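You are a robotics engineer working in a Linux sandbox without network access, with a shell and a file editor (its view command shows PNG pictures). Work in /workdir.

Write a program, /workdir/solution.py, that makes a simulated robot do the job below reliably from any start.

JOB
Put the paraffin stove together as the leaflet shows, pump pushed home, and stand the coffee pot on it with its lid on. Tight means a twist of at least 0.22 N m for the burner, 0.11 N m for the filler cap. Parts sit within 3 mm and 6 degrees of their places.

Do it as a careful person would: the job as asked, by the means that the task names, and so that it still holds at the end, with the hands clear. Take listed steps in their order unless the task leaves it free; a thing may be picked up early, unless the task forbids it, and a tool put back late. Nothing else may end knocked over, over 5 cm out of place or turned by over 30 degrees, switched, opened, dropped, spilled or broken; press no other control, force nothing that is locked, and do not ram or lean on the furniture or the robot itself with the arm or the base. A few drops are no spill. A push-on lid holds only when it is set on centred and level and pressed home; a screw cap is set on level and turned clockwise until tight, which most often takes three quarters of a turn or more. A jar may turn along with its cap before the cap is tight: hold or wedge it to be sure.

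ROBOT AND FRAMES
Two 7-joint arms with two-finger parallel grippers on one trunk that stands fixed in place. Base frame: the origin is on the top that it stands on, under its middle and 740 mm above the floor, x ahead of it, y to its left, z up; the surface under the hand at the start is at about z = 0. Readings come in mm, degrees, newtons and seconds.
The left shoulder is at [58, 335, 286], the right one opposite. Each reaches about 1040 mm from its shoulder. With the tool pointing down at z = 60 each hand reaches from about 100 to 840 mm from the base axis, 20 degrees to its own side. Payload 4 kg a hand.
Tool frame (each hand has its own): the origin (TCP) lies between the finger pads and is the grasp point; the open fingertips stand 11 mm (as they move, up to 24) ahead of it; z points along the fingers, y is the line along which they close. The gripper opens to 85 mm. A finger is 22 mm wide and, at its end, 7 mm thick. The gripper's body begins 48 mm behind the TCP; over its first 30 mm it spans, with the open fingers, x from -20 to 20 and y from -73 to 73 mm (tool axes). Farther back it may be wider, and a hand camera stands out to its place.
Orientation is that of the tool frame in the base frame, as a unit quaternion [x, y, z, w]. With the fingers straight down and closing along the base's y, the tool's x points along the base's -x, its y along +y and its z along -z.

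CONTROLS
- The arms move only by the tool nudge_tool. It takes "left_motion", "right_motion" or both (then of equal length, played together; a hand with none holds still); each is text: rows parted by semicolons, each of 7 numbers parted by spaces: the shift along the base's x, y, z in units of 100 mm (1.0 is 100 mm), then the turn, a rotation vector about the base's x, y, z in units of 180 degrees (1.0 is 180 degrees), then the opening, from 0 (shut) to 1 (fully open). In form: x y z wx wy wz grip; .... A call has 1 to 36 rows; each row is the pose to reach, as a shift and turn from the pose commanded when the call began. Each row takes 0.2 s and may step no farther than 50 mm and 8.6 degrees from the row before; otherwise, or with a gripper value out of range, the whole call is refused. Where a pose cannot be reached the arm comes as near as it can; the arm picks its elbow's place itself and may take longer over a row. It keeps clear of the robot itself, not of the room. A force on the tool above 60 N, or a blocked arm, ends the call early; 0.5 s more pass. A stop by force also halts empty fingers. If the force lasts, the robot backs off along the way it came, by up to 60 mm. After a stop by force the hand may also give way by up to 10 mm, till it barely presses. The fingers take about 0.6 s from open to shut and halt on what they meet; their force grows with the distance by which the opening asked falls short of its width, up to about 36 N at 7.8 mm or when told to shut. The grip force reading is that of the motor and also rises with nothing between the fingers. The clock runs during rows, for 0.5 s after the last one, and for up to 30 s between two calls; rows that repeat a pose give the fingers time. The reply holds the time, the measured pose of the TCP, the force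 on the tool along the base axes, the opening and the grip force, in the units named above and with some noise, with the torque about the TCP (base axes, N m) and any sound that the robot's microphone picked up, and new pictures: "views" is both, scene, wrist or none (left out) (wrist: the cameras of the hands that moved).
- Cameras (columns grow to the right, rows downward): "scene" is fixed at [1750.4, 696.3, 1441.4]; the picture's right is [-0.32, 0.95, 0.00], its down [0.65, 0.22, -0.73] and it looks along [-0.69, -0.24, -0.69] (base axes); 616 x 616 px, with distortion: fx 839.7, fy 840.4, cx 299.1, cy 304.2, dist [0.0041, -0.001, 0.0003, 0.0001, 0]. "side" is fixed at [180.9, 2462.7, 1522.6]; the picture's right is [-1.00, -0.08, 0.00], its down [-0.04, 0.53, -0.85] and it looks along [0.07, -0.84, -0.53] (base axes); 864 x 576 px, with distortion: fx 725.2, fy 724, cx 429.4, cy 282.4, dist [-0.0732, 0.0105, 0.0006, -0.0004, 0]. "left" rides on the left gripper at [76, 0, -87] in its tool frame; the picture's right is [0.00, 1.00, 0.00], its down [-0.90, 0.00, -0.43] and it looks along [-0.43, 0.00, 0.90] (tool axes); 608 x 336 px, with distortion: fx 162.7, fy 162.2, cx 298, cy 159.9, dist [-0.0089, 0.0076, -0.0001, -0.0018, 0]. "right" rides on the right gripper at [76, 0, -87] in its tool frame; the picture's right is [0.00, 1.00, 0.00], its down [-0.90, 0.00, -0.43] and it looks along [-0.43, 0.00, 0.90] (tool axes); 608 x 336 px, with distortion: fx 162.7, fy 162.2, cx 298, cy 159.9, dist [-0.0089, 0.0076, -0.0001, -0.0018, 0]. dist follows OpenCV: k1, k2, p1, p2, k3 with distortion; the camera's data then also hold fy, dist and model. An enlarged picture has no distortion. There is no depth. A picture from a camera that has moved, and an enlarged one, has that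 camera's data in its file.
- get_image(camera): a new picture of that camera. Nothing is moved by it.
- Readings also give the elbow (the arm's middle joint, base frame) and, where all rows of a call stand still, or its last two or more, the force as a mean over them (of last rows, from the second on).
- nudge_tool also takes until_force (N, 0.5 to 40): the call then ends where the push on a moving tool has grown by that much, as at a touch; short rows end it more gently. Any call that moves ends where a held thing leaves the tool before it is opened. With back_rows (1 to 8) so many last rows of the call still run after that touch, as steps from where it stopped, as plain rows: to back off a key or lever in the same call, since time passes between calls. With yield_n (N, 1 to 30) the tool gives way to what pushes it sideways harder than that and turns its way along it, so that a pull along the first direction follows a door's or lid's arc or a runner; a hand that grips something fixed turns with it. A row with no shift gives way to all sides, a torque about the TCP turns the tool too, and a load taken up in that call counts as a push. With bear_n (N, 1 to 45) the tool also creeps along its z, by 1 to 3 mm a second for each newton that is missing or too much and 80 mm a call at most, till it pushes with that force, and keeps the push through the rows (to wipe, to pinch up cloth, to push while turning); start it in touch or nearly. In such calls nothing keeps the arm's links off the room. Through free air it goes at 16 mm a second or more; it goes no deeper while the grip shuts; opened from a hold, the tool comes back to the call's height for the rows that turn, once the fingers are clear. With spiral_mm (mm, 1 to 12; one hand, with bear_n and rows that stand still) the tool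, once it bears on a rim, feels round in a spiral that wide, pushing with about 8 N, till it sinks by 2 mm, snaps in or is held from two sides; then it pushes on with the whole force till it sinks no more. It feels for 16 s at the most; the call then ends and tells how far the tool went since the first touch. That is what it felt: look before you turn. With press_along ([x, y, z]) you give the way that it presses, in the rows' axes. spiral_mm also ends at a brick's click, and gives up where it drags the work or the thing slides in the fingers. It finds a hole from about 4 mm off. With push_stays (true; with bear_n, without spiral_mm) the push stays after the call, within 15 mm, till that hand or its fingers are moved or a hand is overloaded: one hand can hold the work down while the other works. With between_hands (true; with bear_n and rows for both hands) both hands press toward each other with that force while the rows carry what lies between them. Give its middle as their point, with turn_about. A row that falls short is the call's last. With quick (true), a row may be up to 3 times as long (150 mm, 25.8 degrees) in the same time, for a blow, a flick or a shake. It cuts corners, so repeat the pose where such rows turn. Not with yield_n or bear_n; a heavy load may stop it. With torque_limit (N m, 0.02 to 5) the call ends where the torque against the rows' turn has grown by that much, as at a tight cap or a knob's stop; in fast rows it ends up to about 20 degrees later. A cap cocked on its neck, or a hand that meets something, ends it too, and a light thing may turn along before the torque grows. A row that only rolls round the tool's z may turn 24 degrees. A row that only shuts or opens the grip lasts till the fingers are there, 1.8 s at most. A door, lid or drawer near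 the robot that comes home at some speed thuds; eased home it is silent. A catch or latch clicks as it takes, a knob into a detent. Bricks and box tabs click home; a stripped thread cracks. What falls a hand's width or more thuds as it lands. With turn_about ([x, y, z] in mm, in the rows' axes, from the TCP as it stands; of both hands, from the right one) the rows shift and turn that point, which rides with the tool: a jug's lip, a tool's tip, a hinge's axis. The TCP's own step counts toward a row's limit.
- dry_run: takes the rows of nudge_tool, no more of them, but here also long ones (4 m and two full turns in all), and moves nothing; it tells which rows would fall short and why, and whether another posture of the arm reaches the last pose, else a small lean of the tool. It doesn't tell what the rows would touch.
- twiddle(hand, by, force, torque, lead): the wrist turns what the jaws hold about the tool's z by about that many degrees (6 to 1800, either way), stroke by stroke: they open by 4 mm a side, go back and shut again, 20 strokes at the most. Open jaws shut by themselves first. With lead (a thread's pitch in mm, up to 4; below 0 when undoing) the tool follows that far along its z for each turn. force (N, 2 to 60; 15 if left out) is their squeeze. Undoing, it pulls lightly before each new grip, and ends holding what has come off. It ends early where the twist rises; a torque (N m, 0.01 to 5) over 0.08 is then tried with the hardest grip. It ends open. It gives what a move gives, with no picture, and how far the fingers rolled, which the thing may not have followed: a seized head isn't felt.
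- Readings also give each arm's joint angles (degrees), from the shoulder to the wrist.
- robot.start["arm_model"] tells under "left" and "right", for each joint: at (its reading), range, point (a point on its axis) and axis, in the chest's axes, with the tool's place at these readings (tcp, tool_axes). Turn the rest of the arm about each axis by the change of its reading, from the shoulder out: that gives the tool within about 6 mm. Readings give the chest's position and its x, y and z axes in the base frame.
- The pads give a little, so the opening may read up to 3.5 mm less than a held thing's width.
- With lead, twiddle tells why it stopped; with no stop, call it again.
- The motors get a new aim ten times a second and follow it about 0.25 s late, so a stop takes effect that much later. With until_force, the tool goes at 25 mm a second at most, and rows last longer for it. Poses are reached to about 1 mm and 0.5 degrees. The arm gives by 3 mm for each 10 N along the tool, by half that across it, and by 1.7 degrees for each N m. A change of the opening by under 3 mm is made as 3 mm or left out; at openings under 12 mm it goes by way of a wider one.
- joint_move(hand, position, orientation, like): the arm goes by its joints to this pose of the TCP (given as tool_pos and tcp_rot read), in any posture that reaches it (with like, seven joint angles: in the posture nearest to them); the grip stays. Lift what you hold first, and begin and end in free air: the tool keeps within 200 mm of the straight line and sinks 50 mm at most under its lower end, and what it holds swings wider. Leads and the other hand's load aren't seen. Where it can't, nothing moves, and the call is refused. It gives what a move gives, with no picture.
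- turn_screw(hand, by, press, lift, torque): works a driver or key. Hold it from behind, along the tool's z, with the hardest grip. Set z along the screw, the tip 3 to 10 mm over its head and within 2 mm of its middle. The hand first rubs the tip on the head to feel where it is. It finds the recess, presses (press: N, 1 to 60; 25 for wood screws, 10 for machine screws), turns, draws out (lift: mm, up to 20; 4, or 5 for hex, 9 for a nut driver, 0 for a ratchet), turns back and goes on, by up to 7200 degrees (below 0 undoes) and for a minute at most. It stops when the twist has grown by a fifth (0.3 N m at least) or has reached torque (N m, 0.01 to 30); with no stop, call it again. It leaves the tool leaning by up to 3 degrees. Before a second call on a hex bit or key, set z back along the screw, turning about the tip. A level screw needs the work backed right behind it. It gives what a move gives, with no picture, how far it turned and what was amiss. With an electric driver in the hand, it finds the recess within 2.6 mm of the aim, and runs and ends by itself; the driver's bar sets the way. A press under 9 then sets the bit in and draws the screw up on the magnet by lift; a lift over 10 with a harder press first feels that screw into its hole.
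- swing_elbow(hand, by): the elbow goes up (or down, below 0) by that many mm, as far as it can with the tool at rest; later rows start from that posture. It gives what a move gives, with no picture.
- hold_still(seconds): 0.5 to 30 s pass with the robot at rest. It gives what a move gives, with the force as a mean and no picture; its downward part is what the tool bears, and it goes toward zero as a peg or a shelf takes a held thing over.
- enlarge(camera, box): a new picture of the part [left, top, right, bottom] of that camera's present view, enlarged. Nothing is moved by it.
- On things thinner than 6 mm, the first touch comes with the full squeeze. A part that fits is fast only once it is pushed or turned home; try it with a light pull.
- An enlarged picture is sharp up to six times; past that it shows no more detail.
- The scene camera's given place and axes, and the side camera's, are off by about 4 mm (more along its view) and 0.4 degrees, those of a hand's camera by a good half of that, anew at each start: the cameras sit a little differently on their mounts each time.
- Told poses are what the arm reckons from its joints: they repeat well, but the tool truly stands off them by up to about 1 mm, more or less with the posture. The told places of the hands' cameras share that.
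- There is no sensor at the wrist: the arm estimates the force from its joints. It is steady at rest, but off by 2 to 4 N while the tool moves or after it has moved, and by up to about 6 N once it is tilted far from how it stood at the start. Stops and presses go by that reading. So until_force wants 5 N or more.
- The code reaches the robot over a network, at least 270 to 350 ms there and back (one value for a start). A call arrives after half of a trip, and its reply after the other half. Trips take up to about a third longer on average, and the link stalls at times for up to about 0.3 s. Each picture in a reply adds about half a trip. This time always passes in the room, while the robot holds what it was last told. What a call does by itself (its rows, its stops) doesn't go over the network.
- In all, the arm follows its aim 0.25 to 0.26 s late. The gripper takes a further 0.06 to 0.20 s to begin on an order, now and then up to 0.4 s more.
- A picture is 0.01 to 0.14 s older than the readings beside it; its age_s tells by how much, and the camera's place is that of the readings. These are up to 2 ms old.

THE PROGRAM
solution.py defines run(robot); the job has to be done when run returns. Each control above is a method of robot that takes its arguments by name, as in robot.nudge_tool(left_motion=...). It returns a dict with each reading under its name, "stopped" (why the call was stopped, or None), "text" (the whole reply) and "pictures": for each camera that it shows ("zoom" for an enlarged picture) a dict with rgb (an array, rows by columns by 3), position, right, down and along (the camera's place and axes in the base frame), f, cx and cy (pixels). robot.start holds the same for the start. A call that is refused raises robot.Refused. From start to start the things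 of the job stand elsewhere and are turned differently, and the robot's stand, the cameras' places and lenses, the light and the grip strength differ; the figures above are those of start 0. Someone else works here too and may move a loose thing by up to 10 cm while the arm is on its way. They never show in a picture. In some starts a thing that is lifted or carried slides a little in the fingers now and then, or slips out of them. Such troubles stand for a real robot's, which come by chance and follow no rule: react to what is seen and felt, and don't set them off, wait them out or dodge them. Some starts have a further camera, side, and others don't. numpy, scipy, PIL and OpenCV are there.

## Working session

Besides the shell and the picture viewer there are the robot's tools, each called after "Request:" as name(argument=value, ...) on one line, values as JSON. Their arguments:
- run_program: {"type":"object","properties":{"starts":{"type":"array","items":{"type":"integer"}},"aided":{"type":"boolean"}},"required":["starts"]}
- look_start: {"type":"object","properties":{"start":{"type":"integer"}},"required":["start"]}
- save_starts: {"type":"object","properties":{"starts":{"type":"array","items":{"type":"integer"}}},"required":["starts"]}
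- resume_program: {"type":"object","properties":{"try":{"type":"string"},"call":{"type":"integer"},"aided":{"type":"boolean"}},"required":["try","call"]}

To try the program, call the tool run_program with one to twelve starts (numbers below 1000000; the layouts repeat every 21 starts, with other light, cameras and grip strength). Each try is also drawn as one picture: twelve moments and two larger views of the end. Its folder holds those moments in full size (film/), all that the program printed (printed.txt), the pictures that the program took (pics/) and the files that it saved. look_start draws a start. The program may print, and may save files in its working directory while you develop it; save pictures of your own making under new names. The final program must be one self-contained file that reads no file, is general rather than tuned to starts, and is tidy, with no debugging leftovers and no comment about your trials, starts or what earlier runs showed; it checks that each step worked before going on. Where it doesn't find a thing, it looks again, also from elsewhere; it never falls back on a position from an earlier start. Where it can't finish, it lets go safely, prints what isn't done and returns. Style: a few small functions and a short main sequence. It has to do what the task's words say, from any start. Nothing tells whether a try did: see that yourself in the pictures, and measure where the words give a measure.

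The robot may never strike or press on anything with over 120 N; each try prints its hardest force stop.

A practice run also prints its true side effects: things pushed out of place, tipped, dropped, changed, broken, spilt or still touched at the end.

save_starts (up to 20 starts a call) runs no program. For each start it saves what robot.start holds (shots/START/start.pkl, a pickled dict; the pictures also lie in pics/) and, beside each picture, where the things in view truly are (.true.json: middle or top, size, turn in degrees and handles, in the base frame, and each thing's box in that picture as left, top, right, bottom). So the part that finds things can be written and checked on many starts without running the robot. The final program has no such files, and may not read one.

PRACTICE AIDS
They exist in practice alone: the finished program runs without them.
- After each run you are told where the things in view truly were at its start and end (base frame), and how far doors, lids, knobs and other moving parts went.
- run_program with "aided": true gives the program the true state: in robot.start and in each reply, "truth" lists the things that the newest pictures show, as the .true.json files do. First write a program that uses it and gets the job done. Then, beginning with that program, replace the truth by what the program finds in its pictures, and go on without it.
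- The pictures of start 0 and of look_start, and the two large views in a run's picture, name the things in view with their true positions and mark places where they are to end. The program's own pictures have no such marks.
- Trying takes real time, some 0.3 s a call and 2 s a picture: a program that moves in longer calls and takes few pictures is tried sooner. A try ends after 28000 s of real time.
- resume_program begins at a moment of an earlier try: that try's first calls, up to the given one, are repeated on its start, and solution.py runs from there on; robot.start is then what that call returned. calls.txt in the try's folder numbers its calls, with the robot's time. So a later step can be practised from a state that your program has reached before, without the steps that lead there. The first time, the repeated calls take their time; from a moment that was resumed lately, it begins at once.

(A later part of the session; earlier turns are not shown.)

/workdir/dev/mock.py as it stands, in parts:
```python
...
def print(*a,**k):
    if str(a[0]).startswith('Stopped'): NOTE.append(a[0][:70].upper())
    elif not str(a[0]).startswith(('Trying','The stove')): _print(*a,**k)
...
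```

Request:
run_program(starts=[221,223,224,226,229,231,232,235,239])

```text
start 221: the program ran to its end; ended at 2093 s after 799 calls; force stops 0; side effects: none; picture: runs/035_start221/film.png
truly, at the start (base frame, mm): stove tank middle [316.0, 2.0, 52.0], turned -110.0 degrees; pump plunger middle [276.0, -291.0, 20.0], turned -17.0 degrees; spirit cup middle [468.0, -157.0, 7.0], turned -98.0 degrees; small burner cap middle [468.0, -84.0, 10.0], turned -76.0 degrees; large burner cap middle [183.0, -205.0, 14.0], turned -45.0 degrees; stove leg middle [533.0, 117.0, 99.0], turned -157.0 degrees; stove leg middle [513.0, 162.0, 99.0], turned -157.0 degrees; stove leg middle [493.0, 208.0, 99.0], turned -157.0 degrees; pot ring middle [463.0, 440.0, 5.0], turned 139.0 degrees; copper coffee pot middle [312.0, -486.0, 46.0], turned -152.0 degrees; coffee pot lid middle [477.0, -260.0, 21.0], turned 94.0 degrees; filler cap middle [154.0, 103.0, 9.0], turned 3.0 degrees; burner middle [296.0, 300.0, 20.0], turned -178.0 degrees; leg stand middle [508.0, 160.0, 23.0], turned -67.0 degrees; stove leaflet middle [683.0, -245.0, 133.0], turned -93.0 degrees; burner peg middle [245.0, 145.0, 12.0], turned -90.0 degrees
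truly, at the end (base frame, mm): stove tank middle [311.0, 6.0, 52.0], turned -110.0 degrees; pump plunger middle [285.0, -66.0, 38.0], turned -20.0 degrees; spirit cup middle [310.0, 4.0, 97.0], turned 3.0 degrees; small burner cap middle [310.0, 4.0, 147.0], turned -177.0 degrees; large burner cap middle [310.0, 4.0, 151.0], turned 175.0 degrees; stove leg middle [247.0, -8.0, 102.0], turned -170.0 degrees; stove leg middle [331.0, 65.0, 102.0], turned 70.0 degrees; stove leg middle [352.0, -45.0, 102.0], turned -50.0 degrees; pot ring middle [310.0, 3.0, 181.0], turned 104.0 degrees; copper coffee pot middle [310.0, 3.0, 232.0], turned -110.0 degrees; coffee pot lid middle [310.0, 2.0, 287.0], turned 33.0 degrees; filler cap middle [275.0, 42.0, 87.0], turned 61.0 degrees; burner middle [310.0, 4.0, 122.0], turned -18.0 degrees
The stove is put together and the pot stands on it with its lid on.

start 223: the program ran to its end; ended at 3151 s after 1304 calls; force stops 0; side effects: none; picture: runs/035_start223/film.png
truly, at the start (base frame, mm): stove tank middle [553.0, -9.0, 52.0], turned -18.0 degrees; pump plunger middle [823.0, -10.0, 20.0], turned 113.0 degrees; spirit cup middle [662.0, -253.0, 7.0], turned -145.0 degrees; small burner cap middle [732.0, -72.0, 10.0], turned 142.0 degrees; large burner cap middle [465.0, 163.0, 14.0], turned -70.0 degrees; stove leg middle [382.0, 123.0, 99.0], turned -91.0 degrees; stove leg middle [332.0, 124.0, 99.0], turned -91.0 degrees; stove leg middle [282.0, 125.0, 99.0], turned -91.0 degrees; pot ring middle [215.0, -82.0, 5.0], turned -93.0 degrees; copper coffee pot middle [1002.0, -1.0, 46.0], turned 78.0 degrees; coffee pot lid middle [750.0, 105.0, 21.0], turned -6.0 degrees; filler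 cap middle [657.0, -179.0, 9.0], turned -165.0 degrees; burner middle [740.0, -167.0, 20.0], turned -4.0 degrees; burner peg middle [405.0, -105.0, 12.0], turned 0.0 degrees; leg stand middle [332.0, 118.0, 23.0], turned -1.0 degrees
truly, at the end (base frame, mm): stove tank middle [553.0, -10.0, 52.0], turned -19.0 degrees; pump plunger middle [626.0, -35.0, 38.0], turned 71.0 degrees; spirit cup middle [556.0, -10.0, 97.0], turned -157.0 degrees; large burner cap middle [556.0, -10.0, 151.0], turned -143.0 degrees; stove leg middle [568.0, -75.0, 102.0], turned -79.0 degrees; stove leg middle [495.0, 11.0, 102.0], turned 161.0 degrees; stove leg middle [604.0, 31.0, 102.0], turned 41.0 degrees; pot ring middle [555.0, -13.0, 181.0], turned 42.0 degrees; copper coffee pot middle [555.0, -11.0, 232.0], turned -19.0 degrees; coffee pot lid middle [556.0, -11.0, 287.0], turned -40.0 degrees; filler cap middle [518.0, -46.0, 87.0], turned -93.0 degrees; burner middle [556.0, -11.0, 122.0], turned 85.0 degrees
Trying again: the left hand missed the pump.
Trying again: the left hand missed the pump.
Trying again: the large cap slipped out of the fingers.
Trying again: the ring is not seen in the middle of its place.
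Trying again: the ring is not seen in the middle of its place.
Trying again: the pot is not where it was.
Trying again: the pot is not where it was.
Trying again: the pot is not seen in the middle of its place.
The stove is put together and the pot stands on it with its lid on.

start 224: the program ran to its end; ended at 2992 s after 1160 calls; force stops 0; side effects: none; picture: runs/035_start224/film.png
truly, at the start (base frame, mm): stove tank middle [299.0, 153.0, 52.0], turned -91.0 degrees; pump plunger middle [184.0, -109.0, 20.0], turned -20.0 degrees; spirit cup middle [83.0, 149.0, 7.0], turned -29.0 degrees; small burner cap middle [436.0, 3.0, 10.0], turned 140.0 degrees; large burner cap middle [313.0, -41.0, 14.0], turned 22.0 degrees; stove leg middle [507.0, 209.0, 99.0], turned -158.0 degrees; stove leg middle [489.0, 255.0, 99.0], turned -158.0 degrees; stove leg middle [470.0, 302.0, 99.0], turned -158.0 degrees; pot ring middle [350.0, 550.0, 5.0], turned -13.0 degrees; copper coffee pot middle [257.0, -338.0, 46.0], turned -173.0 degrees; coffee pot lid middle [421.0, -112.0, 21.0], turned -101.0 degrees; filler cap middle [296.0, 335.0, 9.0], turned 80.0 degrees; burner middle [308.0, 586.0, 29.0], turned -49.0 degrees; stove leaflet middle [591.0, -169.0, 133.0], turned -89.0 degrees; pump rest middle [186.0, -108.0, 11.0], turned -111.0 degrees; leg stand middle [483.0, 253.0, 23.0], turned -68.0 degrees
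truly, at the end (base frame, mm): stove tank middle [217.0, 81.0, 52.0], turned -45.0 degrees; pump plunger middle [272.0, 27.0, 38.0], turned -134.0 degrees; small burner cap middle [219.0, 80.0, 147.0], turned 23.0 degrees; large burner cap middle [219.0, 80.0, 151.0], turned -65.0 degrees; stove leg middle [203.0, 16.0, 102.0], turned -105.0 degrees; stove leg middle [172.0, 124.0, 102.0], turned 135.0 degrees; stove leg middle [281.0, 96.0, 102.0], turned 15.0 degrees; pot ring middle [220.0, 77.0, 181.0], turned 46.0 degrees; copper coffee pot middle [218.0, 78.0, 232.0], turned -44.0 degrees; coffee pot lid middle [218.0, 78.0, 287.0], turned 50.0 degrees; filler cap middle [170.0, 63.0, 87.0], turned 136.0 degrees; burner middle [219.0, 79.0, 122.0], turned -94.0 degrees
Trying again: the leg slipped out of the fingers.
Trying again: the pot could not be made out in the fingers.
Trying again: the pot is not seen in the middle of its place.
Trying again: the ring is not seen in the middle of its place.
Trying again: the pot has slid in the fingers.
Trying again: the ring is not seen in the middle of its place.
Trying again: the lid slipped out of the fingers.
The stove is put together and the pot stands on it with its lid on.

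start 226: the program ran to its end; ended at 2457 s after 917 calls; force stops 0; side effects: none; picture: runs/035_start226/film.png
truly, at the start (base frame, mm): stove tank middle [310.0, 184.0, 52.0], turned -96.0 degrees; pump plunger middle [228.0, -40.0, 20.0], turned -14.0 degrees; spirit cup middle [144.0, 113.0, 7.0], turned -143.0 degrees; small burner cap middle [433.0, 29.0, 10.0], turned -103.0 degrees; large burner cap middle [459.0, 101.0, 14.0], turned 16.0 degrees; stove leg middle [427.0, 352.0, 99.0], turned 179.0 degrees; stove leg middle [427.0, 402.0, 99.0], turned 179.0 degrees; stove leg middle [428.0, 452.0, 99.0], turned 179.0 degrees; pot ring middle [307.0, 653.0, 5.0], turned -126.0 degrees; copper coffee pot middle [283.0, -310.0, 46.0], turned 162.0 degrees; coffee pot lid middle [340.0, -49.0, 21.0], turned 165.0 degrees; filler cap middle [136.0, 241.0, 9.0], turned -93.0 degrees; burner middle [329.0, 473.0, 20.0], turned -86.0 degrees; leg stand middle [421.0, 402.0, 23.0], turned -91.0 degrees; pump rest middle [229.0, -40.0, 11.0], turned -105.0 degrees; stove leaflet middle [665.0, -37.0, 133.0], turned -83.0 degrees
truly, at the end (base frame, mm): stove tank middle [440.0, -183.0, 52.0], turned 90.0 degrees; pump plunger middle [440.0, -104.0, 38.0], turned -177.0 degrees; spirit cup middle [439.0, -180.0, 97.0], turned 171.0 degrees; small burner cap middle [439.0, -181.0, 147.0], turned 174.0 degrees; large burner cap middle [440.0, -180.0, 151.0], turned 1.0 degrees; stove leg middle [496.0, -149.0, 102.0], turned 30.0 degrees; stove leg middle [439.0, -245.0, 102.0], turned -90.0 degrees; stove leg middle [384.0, -148.0, 102.0], turned 150.0 degrees; pot ring middle [439.0, -179.0, 181.0], turned -140.0 degrees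; copper coffee pot middle [440.0, -179.0, 232.0], turned 90.0 degrees; coffee pot lid middle [440.0, -178.0, 287.0], turned 153.0 degrees; filler cap middle [486.0, -204.0, 87.0], turned 169.0 degrees; burner middle [440.0, -180.0, 122.0], turned 31.0 degrees
Trying again: the filler cap slipped out of the fingers.
Trying again: the filler cap lies the other way round.
Trying again: the leg has slid in the fingers.
Trying again: the ring is not seen in the middle of its place.
The stove is put together and the pot stands on it with its lid on.

start 229: the program ran to its end; ended at 2013 s after 776 calls; force stops 0; side effects: none; picture: runs/035_start229/film.png
truly, at the start (base frame, mm): stove tank middle [316.0, 2.0, 52.0], turned -110.0 degrees; pump plunger middle [221.0, -217.0, 20.0], turned 28.0 degrees; spirit cup middle [504.0, -102.0, 7.0], turned -24.0 degrees; small burner cap middle [432.0, -291.0, 10.0], turned -36.0 degrees; large burner cap middle [512.0, 10.0, 14.0], turned -140.0 degrees; stove leg middle [510.0, 123.0, 99.0], turned 165.0 degrees; stove leg middle [523.0, 172.0, 99.0], turned 165.0 degrees; stove leg middle [535.0, 220.0, 99.0], turned 165.0 degrees; pot ring middle [412.0, 410.0, 5.0], turned -82.0 degrees; copper coffee pot middle [325.0, -483.0, 46.0], turned -106.0 degrees; coffee pot lid middle [388.0, -194.0, 21.0], turned 180.0 degrees; filler cap middle [283.0, 215.0, 9.0], turned -61.0 degrees; burner middle [398.0, 323.0, 25.0], turned -150.0 degrees; stove leaflet middle [694.0, -248.0, 133.0], turned -91.0 degrees; leg stand middle [517.0, 173.0, 23.0], turned -105.0 degrees; burner peg middle [245.0, 145.0, 12.0], turned -90.0 degrees
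truly, at the end (base frame, mm): stove tank middle [315.0, 3.0, 52.0], turned -110.0 degrees; pump plunger middle [288.0, -69.0, 38.0], turned -20.0 degrees; spirit cup middle [315.0, 1.0, 97.0], turned 46.0 degrees; small burner cap middle [314.0, 1.0, 147.0], turned -131.0 degrees; large burner cap middle [314.0, 1.0, 151.0], turned -146.0 degrees; stove leg middle [251.0, -10.0, 102.0], turned -170.0 degrees; stove leg middle [336.0, 62.0, 102.0], turned 70.0 degrees; stove leg middle [355.0, -49.0, 102.0], turned -50.0 degrees; pot ring middle [313.0, 2.0, 181.0], turned 28.0 degrees; copper coffee pot middle [314.0, 1.0, 232.0], turned -109.0 degrees; coffee pot lid middle [314.0, 0.0, 287.0], turned -154.0 degrees; filler cap middle [279.0, 39.0, 87.0], turned -54.0 degrees; burner middle [314.0, 1.0, 122.0], turned -129.0 degrees
The stove is put together and the pot stands on it with its lid on.

start 231: the program ran to its end; ended at 1996 s after 765 calls; force stops 0; side effects: none; picture: runs/035_start231/film.png
truly, at the start (base frame, mm): stove tank middle [403.0, 166.0, 52.0], turned -133.0 degrees; pump plunger middle [76.0, 101.0, 20.0], turned -41.0 degrees; spirit cup middle [248.0, 300.0, 7.0], turned 10.0 degrees; small burner cap middle [189.0, 192.0, 10.0], turned 76.0 degrees; large burner cap middle [145.0, 245.0, 14.0], turned 88.0 degrees; stove leg middle [532.0, 258.0, 99.0], turned 131.0 degrees; stove leg middle [570.0, 290.0, 99.0], turned 131.0 degrees; stove leg middle [608.0, 323.0, 99.0], turned 131.0 degrees; pot ring middle [644.0, 503.0, 5.0], turned 38.0 degrees; copper coffee pot middle [80.0, -123.0, 46.0], turned 43.0 degrees; coffee pot lid middle [257.0, -14.0, 21.0], turned -116.0 degrees; filler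 cap middle [282.0, 452.0, 9.0], turned -176.0 degrees; burner middle [537.0, 418.0, 20.0], turned 13.0 degrees; stove leaflet middle [399.0, -204.0, 133.0], turned -139.0 degrees; burner peg middle [382.0, 389.0, 12.0], turned -135.0 degrees; pump rest middle [77.0, 101.0, 11.0], turned -132.0 degrees
truly, at the end (base frame, mm): stove tank middle [404.0, 166.0, 52.0], turned -133.0 degrees; pump plunger middle [351.0, 109.0, 38.0], turned 137.0 degrees; spirit cup middle [402.0, 165.0, 97.0], turned 130.0 degrees; small burner cap middle [402.0, 165.0, 147.0], turned -171.0 degrees; large burner cap middle [402.0, 164.0, 151.0], turned -92.0 degrees; stove leg middle [339.0, 178.0, 102.0], turned 167.0 degrees; stove leg middle [445.0, 211.0, 102.0], turned 47.0 degrees; stove leg middle [421.0, 103.0, 102.0], turned -73.0 degrees; pot ring middle [403.0, 163.0, 181.0], turned -66.0 degrees; copper coffee pot middle [401.0, 163.0, 232.0], turned -133.0 degrees; coffee pot lid middle [402.0, 163.0, 287.0], turned -157.0 degrees; filler cap middle [384.0, 213.0, 87.0], turned -52.0 degrees; burner middle [402.0, 164.0, 122.0], turned 24.0 degrees
Trying again: the burner slipped out of the fingers.
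The stove is put together and the pot stands on it with its lid on.

start 232: the program ran to its end; ended at 2063 s after 801 calls; force stops 0; side effects: none; picture: runs/035_start232/film.png
truly, at the start (base frame, mm): stove tank middle [235.0, 149.0, 52.0], turned 179.0 degrees; pump plunger middle [219.0, -72.0, 20.0], turned -16.0 degrees; spirit cup middle [355.0, -134.0, 7.0], turned 160.0 degrees; small burner cap middle [292.0, -38.0, 10.0], turned 137.0 degrees; large burner cap middle [481.0, 29.0, 14.0], turned 154.0 degrees; stove leg middle [466.0, 297.0, 99.0], turned -167.0 degrees; stove leg middle [455.0, 346.0, 99.0], turned -167.0 degrees; stove leg middle [443.0, 394.0, 99.0], turned -167.0 degrees; pot ring middle [202.0, 508.0, 5.0], turned 1.0 degrees; copper coffee pot middle [329.0, -312.0, 46.0], turned 16.0 degrees; coffee pot lid middle [419.0, 137.0, 21.0], turned -71.0 degrees; filler cap middle [420.0, 543.0, 9.0], turned -49.0 degrees; burner middle [340.0, 566.0, 20.0], turned 90.0 degrees; pump rest middle [220.0, -71.0, 11.0], turned -107.0 degrees; stove leaflet middle [665.0, -41.0, 133.0], turned -89.0 degrees; leg stand middle [449.0, 344.0, 23.0], turned -77.0 degrees
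truly, at the end (base frame, mm): stove tank middle [276.0, 77.0, 52.0], turned 0.0 degrees; pump plunger middle [353.0, 78.0, 38.0], turned 90.0 degrees; spirit cup middle [279.0, 78.0, 97.0], turned 176.0 degrees; small burner cap middle [279.0, 78.0, 147.0], turned 155.0 degrees; large burner cap middle [279.0, 77.0, 151.0], turned 49.0 degrees; stove leg middle [311.0, 22.0, 102.0], turned -60.0 degrees; stove leg middle [215.0, 77.0, 102.0], turned -180.0 degrees; stove leg middle [311.0, 134.0, 102.0], turned 60.0 degrees; pot ring middle [279.0, 78.0, 181.0], turned 17.0 degrees; copper coffee pot middle [279.0, 78.0, 232.0], turned 1.0 degrees; coffee pot lid middle [278.0, 78.0, 287.0], turned -40.0 degrees; filler cap middle [255.0, 31.0, 87.0], turned 20.0 degrees; burner middle [279.0, 77.0, 122.0], turned -10.0 degrees
Trying again: the pot is not seen in the middle of its place.
The stove is put together and the pot stands on it with its lid on.

start 235: the program ran to its end; ended at 2264 s after 895 calls; force stops 0; side effects: none; picture: runs/035_start235/film.png
truly, at the start (base frame, mm): stove tank middle [509.0, 225.0, 52.0], turned 137.0 degrees; pump plunger middle [628.0, 360.0, 20.0], turned 132.0 degrees; spirit cup middle [202.0, 266.0, 7.0], turned -6.0 degrees; small burner cap middle [763.0, 314.0, 10.0], turned 103.0 degrees; large burner cap middle [618.0, 133.0, 14.0], turned 63.0 degrees; stove leg middle [213.0, 93.0, 99.0], turned -36.0 degrees; stove leg middle [183.0, 52.0, 99.0], turned -36.0 degrees; stove leg middle [154.0, 11.0, 99.0], turned -36.0 degrees; pot ring middle [269.0, -177.0, 5.0], turned -16.0 degrees; copper coffee pot middle [612.0, 560.0, 46.0], turned 88.0 degrees; coffee pot lid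 middle [375.0, 378.0, 21.0], turned -19.0 degrees; filler cap middle [67.0, 82.0, 9.0], turned 92.0 degrees; burner middle [236.0, -148.0, 30.0], turned 86.0 degrees; stove leaflet middle [284.0, 596.0, 133.0], turned 46.0 degrees; burner peg middle [361.0, 71.0, 12.0], turned 45.0 degrees; pump rest middle [626.0, 360.0, 11.0], turned 41.0 degrees
truly, at the end (base frame, mm): stove tank middle [415.0, -40.0, 52.0], turned 0.0 degrees; pump plunger middle [492.0, -41.0, 38.0], turned 90.0 degrees; spirit cup middle [418.0, -40.0, 97.0], turned 125.0 degrees; small burner cap middle [418.0, -40.0, 147.0], turned 159.0 degrees; large burner cap middle [418.0, -41.0, 151.0], turned 61.0 degrees; stove leg middle [450.0, -96.0, 102.0], turned -60.0 degrees; stove leg middle [353.0, -40.0, 102.0], turned 180.0 degrees; stove leg middle [450.0, 16.0, 102.0], turned 60.0 degrees; pot ring middle [418.0, -40.0, 181.0], turned 132.0 degrees; copper coffee pot middle [418.0, -39.0, 232.0], turned 0.0 degrees; coffee pot lid middle [416.0, -39.0, 287.0], turned -126.0 degrees; filler cap middle [393.0, -86.0, 87.0], turned 159.0 degrees; burner middle [418.0, -40.0, 122.0], turned 144.0 degrees
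Trying again: the filler cap is not where it was.
Trying again: the left hand missed the burner.
The stove is put together and the pot stands on it with its lid on.

start 239: the program ran to its end; ended at 2860 s after 1189 calls; force stops 0; side effects: none; picture: runs/035_start239/film.png
truly, at the start (base frame, mm): stove tank middle [244.0, 237.0, 52.0], turned -161.0 degrees; pump plunger middle [330.0, 26.0, 20.0], turned 23.0 degrees; spirit cup middle [468.0, 223.0, 7.0], turned 114.0 degrees; small burner cap middle [252.0, -72.0, 10.0], turned -23.0 degrees; large burner cap middle [543.0, 273.0, 14.0], turned 88.0 degrees; stove leg middle [356.0, 431.0, 99.0], turned 153.0 degrees; stove leg middle [378.0, 475.0, 99.0], turned 153.0 degrees; stove leg middle [401.0, 520.0, 99.0], turned 153.0 degrees; pot ring middle [407.0, 714.0, 5.0], turned -174.0 degrees; copper coffee pot middle [443.0, -185.0, 46.0], turned -59.0 degrees; coffee pot lid middle [490.0, 50.0, 21.0], turned 29.0 degrees; filler cap middle [484.0, 441.0, 9.0], turned -123.0 degrees; burner middle [376.0, 601.0, 20.0], turned -39.0 degrees; pump rest middle [331.0, 27.0, 11.0], turned -68.0 degrees; leg stand middle [373.0, 478.0, 23.0], turned -117.0 degrees; burner peg middle [245.0, 445.0, 12.0], turned -90.0 degrees
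truly, at the end (base frame, mm): stove tank middle [159.0, 83.0, 52.0], turned -44.0 degrees; pump plunger middle [214.0, 29.0, 38.0], turned -134.0 degrees; spirit cup middle [161.0, 81.0, 97.0], turned -7.0 degrees; small burner cap middle [161.0, 81.0, 147.0], turned -84.0 degrees; large burner cap middle [161.0, 81.0, 151.0], turned -10.0 degrees; stove leg middle [145.0, 19.0, 102.0], turned -104.0 degrees; stove leg middle [114.0, 125.0, 102.0], turned 136.0 degrees; stove leg middle [223.0, 99.0, 102.0], turned 16.0 degrees; pot ring middle [161.0, 80.0, 181.0], turned 21.0 degrees; copper coffee pot middle [161.0, 81.0, 232.0], turned -44.0 degrees; coffee pot lid middle [160.0, 82.0, 287.0], turned -151.0 degrees; filler cap middle [111.0, 65.0, 87.0], turned -74.0 degrees; burner middle [161.0, 81.0, 122.0], turned 45.0 degrees
Trying again: the leg slipped out of the fingers.
Trying again: the leg slipped out of the fingers.
Trying again: the ring slipped out of the fingers.
Trying again: the pot is not seen in the middle of its place.
Trying again: the pot is not seen in the middle of its place.
Trying again: the ring is not seen in the middle of its place.
Trying again: the pot has slid in the fingers.
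Trying again: the lid is not where it was.
The stove is put together and the pot stands on it with its lid on.
```

```bash
cd /workdir; cp solution.py tmp/solution_035.py; for s in 223 224 226 239 232; do echo "--- $s"; grep -E "^== (ring|pot|lid)|^!!!!|^###### (ring|pot|lid)" runs/035_start$s/log.txt | sed 's/ \[[^]]*\] ypr \[[^]]*\] world/ w/; s/base.*//; s/  */ /g' | awk '/###### ring/{f=1} f' ; done
```

```text
--- 223
###### ring
== ring off 1.6 (limit 3.0) z 0.2 mm 0.4 deg w [0.8 1.3 0.2] 
== ring off 1.8 (limit 1.4) z 0.6 mm 0.2 deg w [0.9 1.6 0.6] 
!!!! FAILED the ring is not seen in the middle of its place
###### ring
== ring off 1.8 (limit 3.0) z 1.9 mm 1.1 deg w [1.8 0.3 1.9] 
== ring off 3.5 (limit 1.7) z 1.3 mm 0.7 deg w [ 2.4 -2.6 1.3] 
!!!! FAILED the ring is not seen in the middle of its place
###### ring
== ring off 0.3 (limit 3.0) z 1.7 mm 0.4 deg w [-0.3 0.2 1.7] 
== ring off 1.4 (limit 2.0) z 1.2 mm 0.5 deg w [-1.3 0.5 1.2] 
###### pot
!!!! FAILED the pot is not where it was
== ring off 1.2 (limit 2.0) z 0.6 mm 0.8 deg w [-1.2 -0.4 0.6] 
###### pot
!!!! FAILED the pot is not where it was
== ring off 1.2 (limit 2.0) z 0.6 mm 0.5 deg w [-1.2 -0.1 0.6] 
###### pot
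== pot off 2.1 (limit 3.0) z 1.4 mm 1.0 deg w [-2. -0.1 1.4] 
== ring off 0.5 (limit 2.9) z 1.1 mm 0.4 deg w [-0.5 -0.2 1.1] 
== pot off 2.0 (limit 1.7) z 1.6 mm 0.9 deg w [-0.3 -1.9 1.6] 
!!!! FAILED the pot is not seen in the middle of its place
== ring off 0.5 (limit 2.0) z 1.2 mm 0.4 deg w [-0.4 -0.2 1.2] 
###### pot
== pot off 1.9 (limit 3.0) z 0.9 mm 1.1 deg w [ 0.8 -1.7 0.9] 
== ring off 1.5 (limit 2.9) z 0.7 mm 0.4 deg w [-0.7 -1.3 0.7] 
== pot off 1.4 (limit 2.0) z 2.0 mm 0.7 deg w [-1.3 0.3 2. ] 
###### lid
== lid off 0.6 (limit 3.0) z -0.8 mm 0.4 deg w [ 0.5 0.3 -0.8] 
== ring off 1.7 (limit 2.9) z 0.6 mm 0.4 deg w [-0.4 -1.7 0.6] 
== pot off 0.9 (limit 2.6) z 1.5 mm 0.8 deg w [-0.9 -0.1 1.5] 
== lid off 1.4 (limit 2.5) z -0.5 mm 1.0 deg w [ 1.2 0.7 -0.5] 
--- 224
###### ring
== ring off 0.7 (limit 3.0) z -0.3 mm 0.7 deg w [-0.6 -0.3 -0.3] 
== ring off 0.6 (limit 1.4) z 0.0 mm 0.3 deg w [ 0. -0.6 0. ] 
###### pot
!!!! FAILED the pot could not be made out in the fingers
== ring off 0.8 (limit 1.4) z 0.0 mm 0.4 deg w [-0.3 -0.8 0. ] 
###### pot
== pot off 0.2 (limit 3.0) z 1.2 mm 0.3 deg w [-0.2 -0. 1.2] 
== ring off 2.1 (limit 2.3) z -0.3 mm 0.5 deg w [-1.3 -1.7 -0.3] 
== pot off 2.7 (limit 1.7) z 0.5 mm 0.2 deg w [-1.2 2.4 0.5] 
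!!!! FAILED the pot is not seen in the middle of its place
== ring off 2.1 (limit 1.4) z -0.2 mm 0.5 deg w [-1.3 -1.7 -0.2] 
!!!! FAILED the ring is not seen in the middle of its place
!!!! FAILED the pot has slid in the fingers
###### ring
== ring off 1.3 (limit 3.0) z -0.2 mm 0.6 deg w [ 1.3 -0.1 -0.2] 
== ring off 2.9 (limit 1.7) z -0.6 mm 0.3 deg w [ 2.8 0.5 -0.6] 
!!!! FAILED the ring is not seen in the middle of its place
###### ring
== ring off 1.4 (limit 3.0) z 0.7 mm 0.6 deg w [ 1.3 -0.4 0.7] 
== ring off 0.7 (limit 2.0) z 0.0 mm 0.4 deg w [ 0.5 -0.4 0. ] 
###### pot
== pot off 0.5 (limit 3.0) z 0.1 mm 0.3 deg w [-0.1 -0.5 0.1] 
== ring off 1.5 (limit 2.9) z 0.4 mm 0.5 deg w [ 1.2 -0.9 0.4] 
== pot off 0.9 (limit 2.0) z 1.0 mm 0.4 deg w [-0.8 -0.5 1. ] 
###### lid
!!!! FAILED the lid slipped out of the fingers
== ring off 1.5 (limit 2.9) z 0.3 mm 0.5 deg w [ 1.2 -0.9 0.3] 
== pot off 0.8 (limit 2.0) z 0.7 mm 0.4 deg w [-0.6 -0.5 0.7] 
###### lid
== lid off 0.2 (limit 3.0) z -0.7 mm 0.3 deg w [ 0.2 0.1 -0.7] 
== ring off 0.9 (limit 2.9) z -0.1 mm 0.5 deg w [ 0.4 -0.8 -0.1] 
== pot off 1.9 (limit 2.6) z 0.7 mm 1.3 deg w [-1.9 0.5 0.7] 
== lid off 0.3 (limit 2.5) z -0.6 mm 0.5 deg w [ 0.3 0.2 -0.6] 
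--- 226
###### ring
== ring off 1.4 (limit 3.0) z -0.5 mm 0.1 deg w [ 0.6 -1.2 -0.5] 
== ring off 1.4 (limit 1.4) z 0.1 mm 0.2 deg w [ 0.5 -1.3 0.1] 
!!!! FAILED the ring is not seen in the middle of its place
###### ring
== ring off 1.3 (limit 3.0) z -0.1 mm 0.1 deg w [-0.3 1.3 -0.1] 
== ring off 1.2 (limit 1.7) z 0.1 mm 0.4 deg w [-0.3 1.2 0.1] 
###### pot
== pot off 0.8 (limit 3.0) z 1.3 mm 0.3 deg w [0.3 0.7 1.3] 
== ring off 1.3 (limit 2.6) z -0.2 mm 0.3 deg w [-0.4 1.3 -0.2] 
== pot off 1.3 (limit 1.7) z 0.3 mm 0.4 deg w [0.4 1.2 0.3] 
###### lid
== lid off 0.9 (limit 3.0) z -0.8 mm 0.2 deg w [ 0. 0.9 -0.8] 
== ring off 1.9 (limit 2.6) z -1.1 mm 0.9 deg w [-0.9 1.7 -1.1] 
== pot off 1.8 (limit 2.3) z 0.8 mm 0.2 deg w [0.5 1.8 0.8] 
== lid off 1.9 (limit 2.5) z -0.4 mm 0.1 deg w [ 0. 1.9 -0.4] 
--- 239
###### ring
!!!! FAILED the ring slipped out of the fingers
###### ring
== ring off 1.4 (limit 3.0) z -0.2 mm 0.1 deg w [-0.7 -1.2 -0.2] 
== ring off 1.2 (limit 1.4) z 0.2 mm 0.2 deg w [-0.6 -1. 0.2] 
###### pot
== pot off 2.1 (limit 3.0) z 0.4 mm 0.3 deg w [-1.5 -1.4 0.4] 
== ring off 1.0 (limit 2.3) z 0.1 mm 0.3 deg w [-0.6 -0.8 0.1] 
== pot off 1.8 (limit 1.7) z 0.2 mm 0.4 deg w [-1.1 -1.4 0.2] 
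!!!! FAILED the pot is not seen in the middle of its place
== ring off 1.0 (limit 1.4) z 0.1 mm 0.1 deg w [-0.7 -0.8 0.1] 
###### pot
== pot off 0.9 (limit 3.0) z 0.6 mm 0.4 deg w [-0.6 0.7 0.6] 
== ring off 1.7 (limit 2.3) z 0.7 mm 0.2 deg w [-1.3 -1.2 0.7] 
== pot off 1.5 (limit 2.0) z 1.5 mm 0.2 deg w [-0.4 1.5 1.5] 
!!!! FAILED the pot is not seen in the middle of its place
== ring off 1.6 (limit 1.4) z 0.5 mm 0.5 deg w [-1.1 -1.1 0.5] 
!!!! FAILED the ring is not seen in the middle of its place
!!!! FAILED the pot has slid in the fingers
###### ring
== ring off 0.4 (limit 3.0) z 0.5 mm 0.2 deg w [ 0.4 -0.1 0.5] 
== ring off 0.9 (limit 1.7) z -0.2 mm 0.2 deg w [-0.5 -0.7 -0.2] 
###### pot
== pot off 0.3 (limit 3.0) z 0.6 mm 0.7 deg w [-0.2 0.3 0.6] 
== ring off 0.6 (limit 2.6) z -0.3 mm 0.1 deg w [-0.4 -0.4 -0.3] 
== pot off 0.8 (limit 2.3) z 0.7 mm 0.6 deg w [-0.5 0.6 0.7] 
###### lid
!!!! FAILED the lid is not where it was
== ring off 0.7 (limit 2.6) z -0.3 mm 0.1 deg w [-0.5 -0.5 -0.3] 
== pot off 0.9 (limit 2.3) z 0.7 mm 0.6 deg w [-0.6 0.6 0.7] 
###### lid
== lid off 0.5 (limit 3.0) z -0.7 mm 0.2 deg w [-0.4 0.3 -0.7] 
== ring off 0.7 (limit 2.6) z -0.5 mm 0.2 deg w [-0.3 -0.6 -0.5] 
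== pot off 0.9 (limit 2.9) z 0.5 mm 0.6 deg w [-0.8 0.4 0.5] 
== lid off 0.8 (limit 2.5) z -0.6 mm 0.3 deg w [-0.7 0.4 -0.6] 
--- 232
###### ring
== ring off 0.5 (limit 3.0) z -0.4 mm 0.1 deg w [-0.3 0.4 -0.4] 
== ring off 0.4 (limit 1.4) z -0.0 mm 0.2 deg w [-0.3 0.2 -0. ] 
###### pot
== pot off 2.9 (limit 3.0) z 0.1 mm 0.8 deg w [ 2.6 -1.4 0.1] 
== ring off 0.2 (limit 2.3) z 0.1 mm 0.5 deg w [-0.2 -0.1 0.1] 
== pot off 3.3 (limit 1.7) z 1.5 mm 0.4 deg w [ 2.8 -1.7 1.5] 
!!!! FAILED the pot is not seen in the middle of its place
== ring off 0.3 (limit 1.4) z 0.3 mm 0.5 deg w [-0.2 -0.2 0.3] 
###### pot
== pot off 0.7 (limit 3.0) z -0.1 mm 0.4 deg w [-0.7 0.3 -0.1] 
== ring off 0.1 (limit 2.3) z 0.3 mm 0.3 deg w [-0. -0.1 0.3] 
== pot off 0.7 (limit 2.0) z 1.1 mm 0.5 deg w [-0.7 -0.1 1.1] 
###### lid
== lid off 0.5 (limit 3.0) z -0.9 mm 0.2 deg w [-0.5 0.1 -0.9] 
== ring off 0.0 (limit 2.3) z 0.3 mm 0.5 deg w [ 0. -0. 0.3] 
== pot off 0.9 (limit 2.6) z 1.0 mm 0.5 deg w [-0.9 -0.1 1. ] 
== lid off 0.7 (limit 2.5) z -0.5 mm 0.3 deg w [-0.7 0.3 -0.5] 
```

```bash
cd /workdir && cat tmp/fs.py; ls runs/035_start223/fit*ring* runs/035_start224/fit*ring* | tr '\n' ' '; grep -n -E "located (tank|ring)|^== ring|######|enlarge" runs/035_start223/log.txt | awk -F: '$1>1' | awk '/###### ring/{f=1} f' | sed 's/  */ /g' | cut -c1-190 | sed -n 1,75p
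```

```text
import cv2,glob,numpy as np,sys
run,kind,a,b=sys.argv[1],sys.argv[2],int(sys.argv[3]),int(sys.argv[4]); k=float(sys.argv[5]) if len(sys.argv)>5 else .5
fs=[f for f in sorted(glob.glob(f'/workdir/runs/{run}/fit*{kind}*.jpg')) if a<=int(f.split('/fit')[-1][:3])<=b]
rows=[]
for f in fs:
    i=cv2.imread(f); i=cv2.resize(i,None,fx=k,fy=k); cv2.putText(i,f.split('/')[-1][3:-4],(3,14),0,.5,(0,255,255)); rows.append(i)
W=1850;h=max(i.shape[0] for i in rows)+3;M=np.zeros((h*len(rows),W,3),np.uint8);x=y=0
for i in rows:
    if x+i.shape[1]>W: x=0;y+=h
    M[y:y+i.shape[0],x:x+i.shape[1]]=i;x+=i.shape[1]
cv2.imwrite('/workdir/tmp/m.png',M[:y+h])
runs/035_start223/fit005_ring.jpg runs/035_start223/fit113_ring.jpg runs/035_start223/fit114_ring.jpg runs/035_start223/fit116_ring.jpg runs/035_start223/fit118_ring.jpg runs/035_start223/fit120_ring.jpg runs/035_start223/fit122_ring.jpg runs/035_start223/fit123_ring.jpg runs/035_start223/fit124_ring.jpg runs/035_start223/fit126_ring.jpg runs/035_start223/fit128_ring.jpg runs/035_start223/fit130_ring.jpg runs/035_start223/fit132_ring.jpg runs/035_start223/fit133_ring.jpg runs/035_start223/fit134_ring.jpg runs/035_start223/fit136_ring.jpg runs/035_start223/fit138_ring.jpg runs/035_start223/fit140_ring.jpg runs/035_start223/fit142_ring.jpg runs/035_start223/fit144_ring.jpg runs/035_start223/fit151_ring.jpg runs/035_start223/fit158_ring.jpg runs/035_start223/fit172_ring.jpg runs/035_start223/fit176_ring.jpg runs/035_start223/fit186_ring.jpg runs/035_start223/fit198_ring.jpg runs/035_start224/fit005_ring.jpg runs/035_start224/fit102_ring.jpg runs/035_start224/fit103_ring.jpg runs/035_start224/fit105_ring.jpg runs/035_start224/fit107_ring.jpg runs/035_start224/fit109_ring.jpg runs/035_start224/fit111_ring.jpg runs/035_start224/fit123_ring.jpg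 runs/035_start224/fit133_ring.jpg runs/035_start224/fit137_ring.jpg runs/035_start224/fit142_ring.jpg runs/035_start224/fit143_ring.jpg runs/035_start224/fit145_ring.jpg runs/035_start224/fit147_ring.jpg runs/035_start224/fit149_ring.jpg runs/035_start224/fit151_ring.jpg runs/035_start224/fit152_ring.jpg runs/035_start224/fit153_ring.jpg runs/035_start224/fit155_ring.jpg runs/035_start224/fit157_ring.jpg runs/035_start224/fit159_ring.jpg runs/035_start224/fit161_ring.jpg runs/035_start224/fit171_ring.jpg runs/035_start224/fit178_ring.jpg runs/035_start224/fit190_ring.jpg 1037:###### ring
1048:#808 t=None enlarge {'camera': 'left', 'box': [98, 58, 390, 220]} 
1049: located ring 0.58 [215.36 -83.4 0.61] ypr [-32.93 -0. 0.01] moved [0.68 0.63 0.64] ypr [ 0. -0. -0.] [0.58 0.58 0.58 0.58]
1052:#811 t=None enlarge {'camera': 'left', 'box': [68, 53, 401, 237]} 
1053: located ring 0.59 [215.55 -83.19 0.47] ypr [-32.93 -0. 0.01] moved [ 0.05 0.28 -0.14] ypr [ 0. -0. -0.] [0.59 0.59 0.56 0.57]
1064:#822 t=None enlarge {'camera': 'left', 'box': [30, 61, 398, 264]} 
1065:#823 t=None enlarge {'camera': 'left', 'box': [70, 50, 387, 226]} 
1066:#824 t=None enlarge {'camera': 'right', 'box': [238, 99, 355, 164]} 
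1067:#825 t=None enlarge {'camera': 'right', 'box': [83, 0, 508, 234]} 
1068: located tank 0.51 [556.05 -10.85 -0.39] ypr [-19.2 -0. 0. ] moved [ 0.17 -0.41 0.12] ypr [0.1 0. 0. ] [0.51 0.51 0.49 0.44]
1069: located ring 0.64 [554.87 -11.59 224.05] ypr [-139.1 0.5 -0.53] moved [1.81 0.63 0.82] ypr [-0.01 0.44 -0.28] [0.64 0.53 0.64 0.64]
1071:#827 t=None enlarge {'camera': 'left', 'box': [29, 59, 402, 265]} 
1072:#828 t=None enlarge {'camera': 'left', 'box': [30, 47, 397, 250]} 
1073:#829 t=None enlarge {'camera': 'right', 'box': [237, 84, 356, 149]} 
1074:#830 t=None enlarge {'camera': 'right', 'box': [83, 0, 509, 235]} 
1075: located tank 0.47 [556.32 -11.02 -0.37] ypr [-19.31 -0. 0. ] moved [ 0.31 -0.07 0.01] ypr [-0.11 0. 0. ] [0.47 0.47 0.39 0.38]
1076: located ring 0.59 [555.55 -10.97 190.68] ypr [-139.21 0.01 -0.02] moved [ 0.1 0.53 -0.61] ypr [-0.1 -0. -0.08] [0.59 0.59 0.55 0.37]
1083:#836 t=None enlarge {'camera': 'left', 'box': [116, 67, 377, 212]} 
1084:#837 t=None enlarge {'camera': 'left', 'box': [94, 54, 382, 213]} 
1085:#838 t=None enlarge {'camera': 'right', 'box': [237, 73, 355, 138]} 
1086:#839 t=None enlarge {'camera': 'right', 'box': [84, 0, 508, 234]} 
1087: located tank 0.44 [556.02 -11.01 -0.34] ypr [-19.57 -0. 0. ] moved [-0.29 -0.09 0.03] ypr [-0.27 -0. 0. ] [0.44 0.44 0.35 0.44]
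1088: located ring 0.63 [556.87 -9.72 175.87] ypr [-20.2 -0.28 -0.29] moved [-1.28 -0.63 0.24] ypr [119.1 -0.28 -0.29] [0.63 0.63 0.62 0.63]
1089:== ring off 1.6 (limit 3.0) z 0.2 mm 0.4 deg [0.38 1.51 0.21] ypr [-0.63 -0.28 -0.29] world [0.8 1.3 0.2] base [556.02 -11.01 -0.34] ypr [-19.57 -0. 0. ]
1090:###### review
1096:#845 t=None enlarge {'camera': 'right', 'box': [219, 60, 376, 148]} 
1097:#846 t=None enlarge {'camera': 'right', 'box': [163, 0, 438, 151]} 
1098:#847 t=None enlarge {'camera': 'left', 'box': [218, 55, 374, 141]} 
1099:#848 t=None enlarge {'camera': 'left', 'box': [136, 0, 459, 178]} 
1100: located tank 0.39 [557.03 -11.75 -2.11] ypr [-19.36 -0. 0. ] moved [ 1.2 -0.37 -1.77] ypr [0.21 0. 0. ] [0.39 0.39 0.35 0.37]
1101: located ring 0.76 [557.95 -10.2 174.48] ypr [-19.15 -0.16 -0.16] moved [ 1.2 -0.1 -1.39] ypr [ 1.05 -0.16 -0.16] [0.76 0.76 0.76 0.76]
1102:== ring off 1.8 (limit 1.4) z 0.6 mm 0.2 deg [0.36 1.79 0.59] ypr [ 0.21 -0.16 -0.16] world [0.9 1.6 0.6] base [557.03 -11.75 -2.11] ypr [-19.36 -0. 0. ]
1104:###### ring
1110:#853 t=None enlarge {'camera': 'right', 'box': [204, 63, 487, 219]} 
1111: located ring 0.71 [556.9 -9.14 175.68] ypr [100.85 -0. -0. ] moved [1.22 0.83 1.19] ypr [ 0. -0. -0.] [0.71 0.71 0.71 0.71]
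1115:#857 t=None enlarge {'camera': 'right', 'box': [192, 59, 515, 237]} 
1116: located ring 0.72 [557.11 -9.12 175.97] ypr [100.85 -0. -0. ] moved [-0.03 -0.21 0.29] ypr [ 0. -0. -0.] [0.72 0.72 0.36 0.72]
1125:#866 t=None enlarge {'camera': 'right', 'box': [197, 67, 551, 262]} 
1126:#867 t=None enlarge {'camera': 'right', 'box': [220, 69, 504, 226]} 
1127:#868 t=None enlarge {'camera': 'left', 'box': [228, 92, 359, 165]} 
1128:#869 t=None enlarge {'camera': 'left', 'box': [135, 0, 458, 178]} 
1129: located tank 0.45 [556.44 -13.34 -0.84] ypr [-19.07 -0. 0. ] moved [-0.03 -1.69 1.28] ypr [ 0.29 -0. -0. ] [0.45 0.45 0.4 0.45]
1130: located ring 0.45 [555.89 -12.42 224.15] ypr [-139.32 0.62 0.16] moved [1.33 0.07 1.55] ypr [0.03 0.48 0.23] [0.45 0.45 0.4 0.46]
1132:#871 t=None enlarge {'camera': 'right', 'box': [195, 67, 552, 264]} 
1133:#872 t=None enlarge {'camera': 'right', 'box': [210, 66, 543, 250]} 
1134:#873 t=None enlarge {'camera': 'left', 'box': [223, 70, 367, 150]} 
1135:#874 t=None enlarge {'camera': 'left', 'box': [137, 0, 458, 177]} 
1136: located tank 0.42 [556.38 -13.63 -1.1 ] ypr [-19.15 -0. 0. ] moved [ 0.04 -0.3 -0.26] ypr [-0.08 -0. -0. ] [0.42 0.42 0.42 0.39]
1137: located ring 0.43 [554.46 -13.7 191.26] ypr [-139.11 -0.36 0.27] moved [ 1.23 -0.98 -0.09] ypr [-0.15 -0.56 0.18] [0.43 0.44 0.42 0.39]
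1143:#879 t=None enlarge {'camera': 'right', 'box': [217, 72, 473, 213]} 
1144:#880 t=None enlarge {'camera': 'right', 'box': [223, 70, 485, 214]} 
1145:#881 t=None enlarge {'camera': 'left', 'box': [220, 59, 371, 142]} 
1146:#882 t=None enlarge {'camera': 'left', 'box': [138, 0, 457, 176]} 
1147: located tank 0.43 [556.39 -13.54 -1.2 ] ypr [-19.35 -0. 0. ] moved [-0.02 0.08 -0.11] ypr [-0.2 -0. -0. ] [0.43 0.43 0.35 0.32]
1148: located ring 0.46 [558.21 -13.34 176.66] ypr [-18.85 -0.67 -0.86] moved [-1.59 0.98 1.76] ypr [120.3 -0.67 -0.87] [0.46 0.4 0.46 0.44]
1149:== ring off 1.8 (limit 3.0) z 1.9 mm 1.1 deg [1.66 0.81 1.87] ypr [ 0.5 -0.67 -0.87] world [1.8 0.3 1.9] base [556.39 -13.54 -1.2 ] ypr [-19.35 -0. 0. ]
1150:###### review
1155:#887 t=None enlarge {'camera': 'right', 'box': [219, 61, 376, 148]} 
1156:#888 t=None enlarge {'camera': 'right', 'box': [154, 0, 429, 151]} 
1157:#889 t=None enlarge {'camera': 'left', 'box': [220, 58, 374, 143]} 
1158:#890 t=None enlarge {'camera': 'left', 'box': [140, 0, 447, 169]} 
1159: located tank 0.36 [557.12 -12.41 -0.29] ypr [-18.83 -0. 0. ] moved [0.32 1.31 0.91] ypr [0.52 0. 0. ] [0.36 0.37 0.37 0.33]
1160: located ring 0.59 [559.56 -15.01 177.02] ypr [-18.68 -0.66 0.01] moved [ 1.87 -1.22 0.35] ypr [ 0.17 -0.66 0.01] [0.59 0.59 0.59 0.42]
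1161:== ring off 3.5 (limit 1.7) z 1.3 mm 0.7 deg [ 3.15 -1.66 1.31] ypr [ 0.15 -0.65 0.01] world [ 2.4 -2.6 1.3] base [557.12 -12.41 -0.29] ypr [-18.83 -0. 0. ]
1163:###### ring
1168:#894 t=None enlarge {'camera': 'right', 'box': [204, 62, 487, 219]} 
1169: located ring 0.73 [559.13 -14.19 175.98] ypr [101.32 -0. -0. ] moved [ 0.86 0.21 -1.03] ypr [-0. -0. -0.] [0.73 0.73 0.71 0.73]
1172:#897 t=None enlarge {'camera': 'right', 'box': [193, 58, 514, 236]} 
1173: located ring 0.72 [559.3 -14.22 175.84] ypr [101.32 -0. -0. ] moved [-0.06 -0.16 -0.14] ypr [-0. -0. -0.] [0.72 0.72 0.72 0.72]
1181:#905 t=None enlarge {'camera': 'right', 'box': [195, 66, 548, 261]} 
1182:#906 t=None enlarge {'camera': 'right', 'box': [219, 69, 503, 226]} 
1183:#907 t=None enlarge {'camera': 'left', 'box': [228, 91, 361, 164]} 
1184:#908 t=None enlarge {'camera': 'left', 'box': [137, 0, 458, 177]} 
1185: located tank 0.43 [556.39 -12.46 -0.76] ypr [-18.94 -0. 0. ] moved [-0.68 -0.29 -0.47] ypr [-0.11 -0. -0. ] [0.43 0.43 0.35 0.35]
1186: located ring 0.41 [558.08 -13.26 223.56] ypr [-139.15 -1.4 0.84] moved [0.22 1.31 0.33] ypr [-0.07 -1.28 0.85] [0.41 0.36 0.36 0.4 ]
```

```bash
cd /workdir && grep -E "mount|fits" runs/035_start223/log.txt | cut -c1-150; python3 - <<'E'
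import cv2,numpy as np
ims=[cv2.imread(f'/workdir/runs/035_start223/{f}.jpg') for f in ('fit121_tank','fit131_tank')]
print([i.shape for i in ims])
W=max(i.shape[1] for i in ims)
cv2.imwrite('/workdir/tmp/m.png',np.vstack([np.pad(i,((0,0),(0,W-i.shape[1]),(0,0))) for i in ims]))
E
```

```text
   fits [0.41 0.5  0.5  0.5  0.5  0.5  0.5  0.5  0.5 ]
   mount [ 3.11 -0.51 -2.22] ypr [-0.28  0.14 -0.31] tank [556.33 -12.09  -0.  ] ypr [-17.92  -0.     0.  ] 0.5 7
   fits [0.58 0.58 0.58 0.58 0.58 0.58 0.58 0.58 0.58]
   mount [ 0.13 -0.62 -7.49] ypr [ 0.15  0.08 -0.05] tank [555.65 -10.09  -0.  ] ypr [-18.1  -0.    0. ] 0.58 8
[(666, 1824, 3), (666, 1824, 3)]
```

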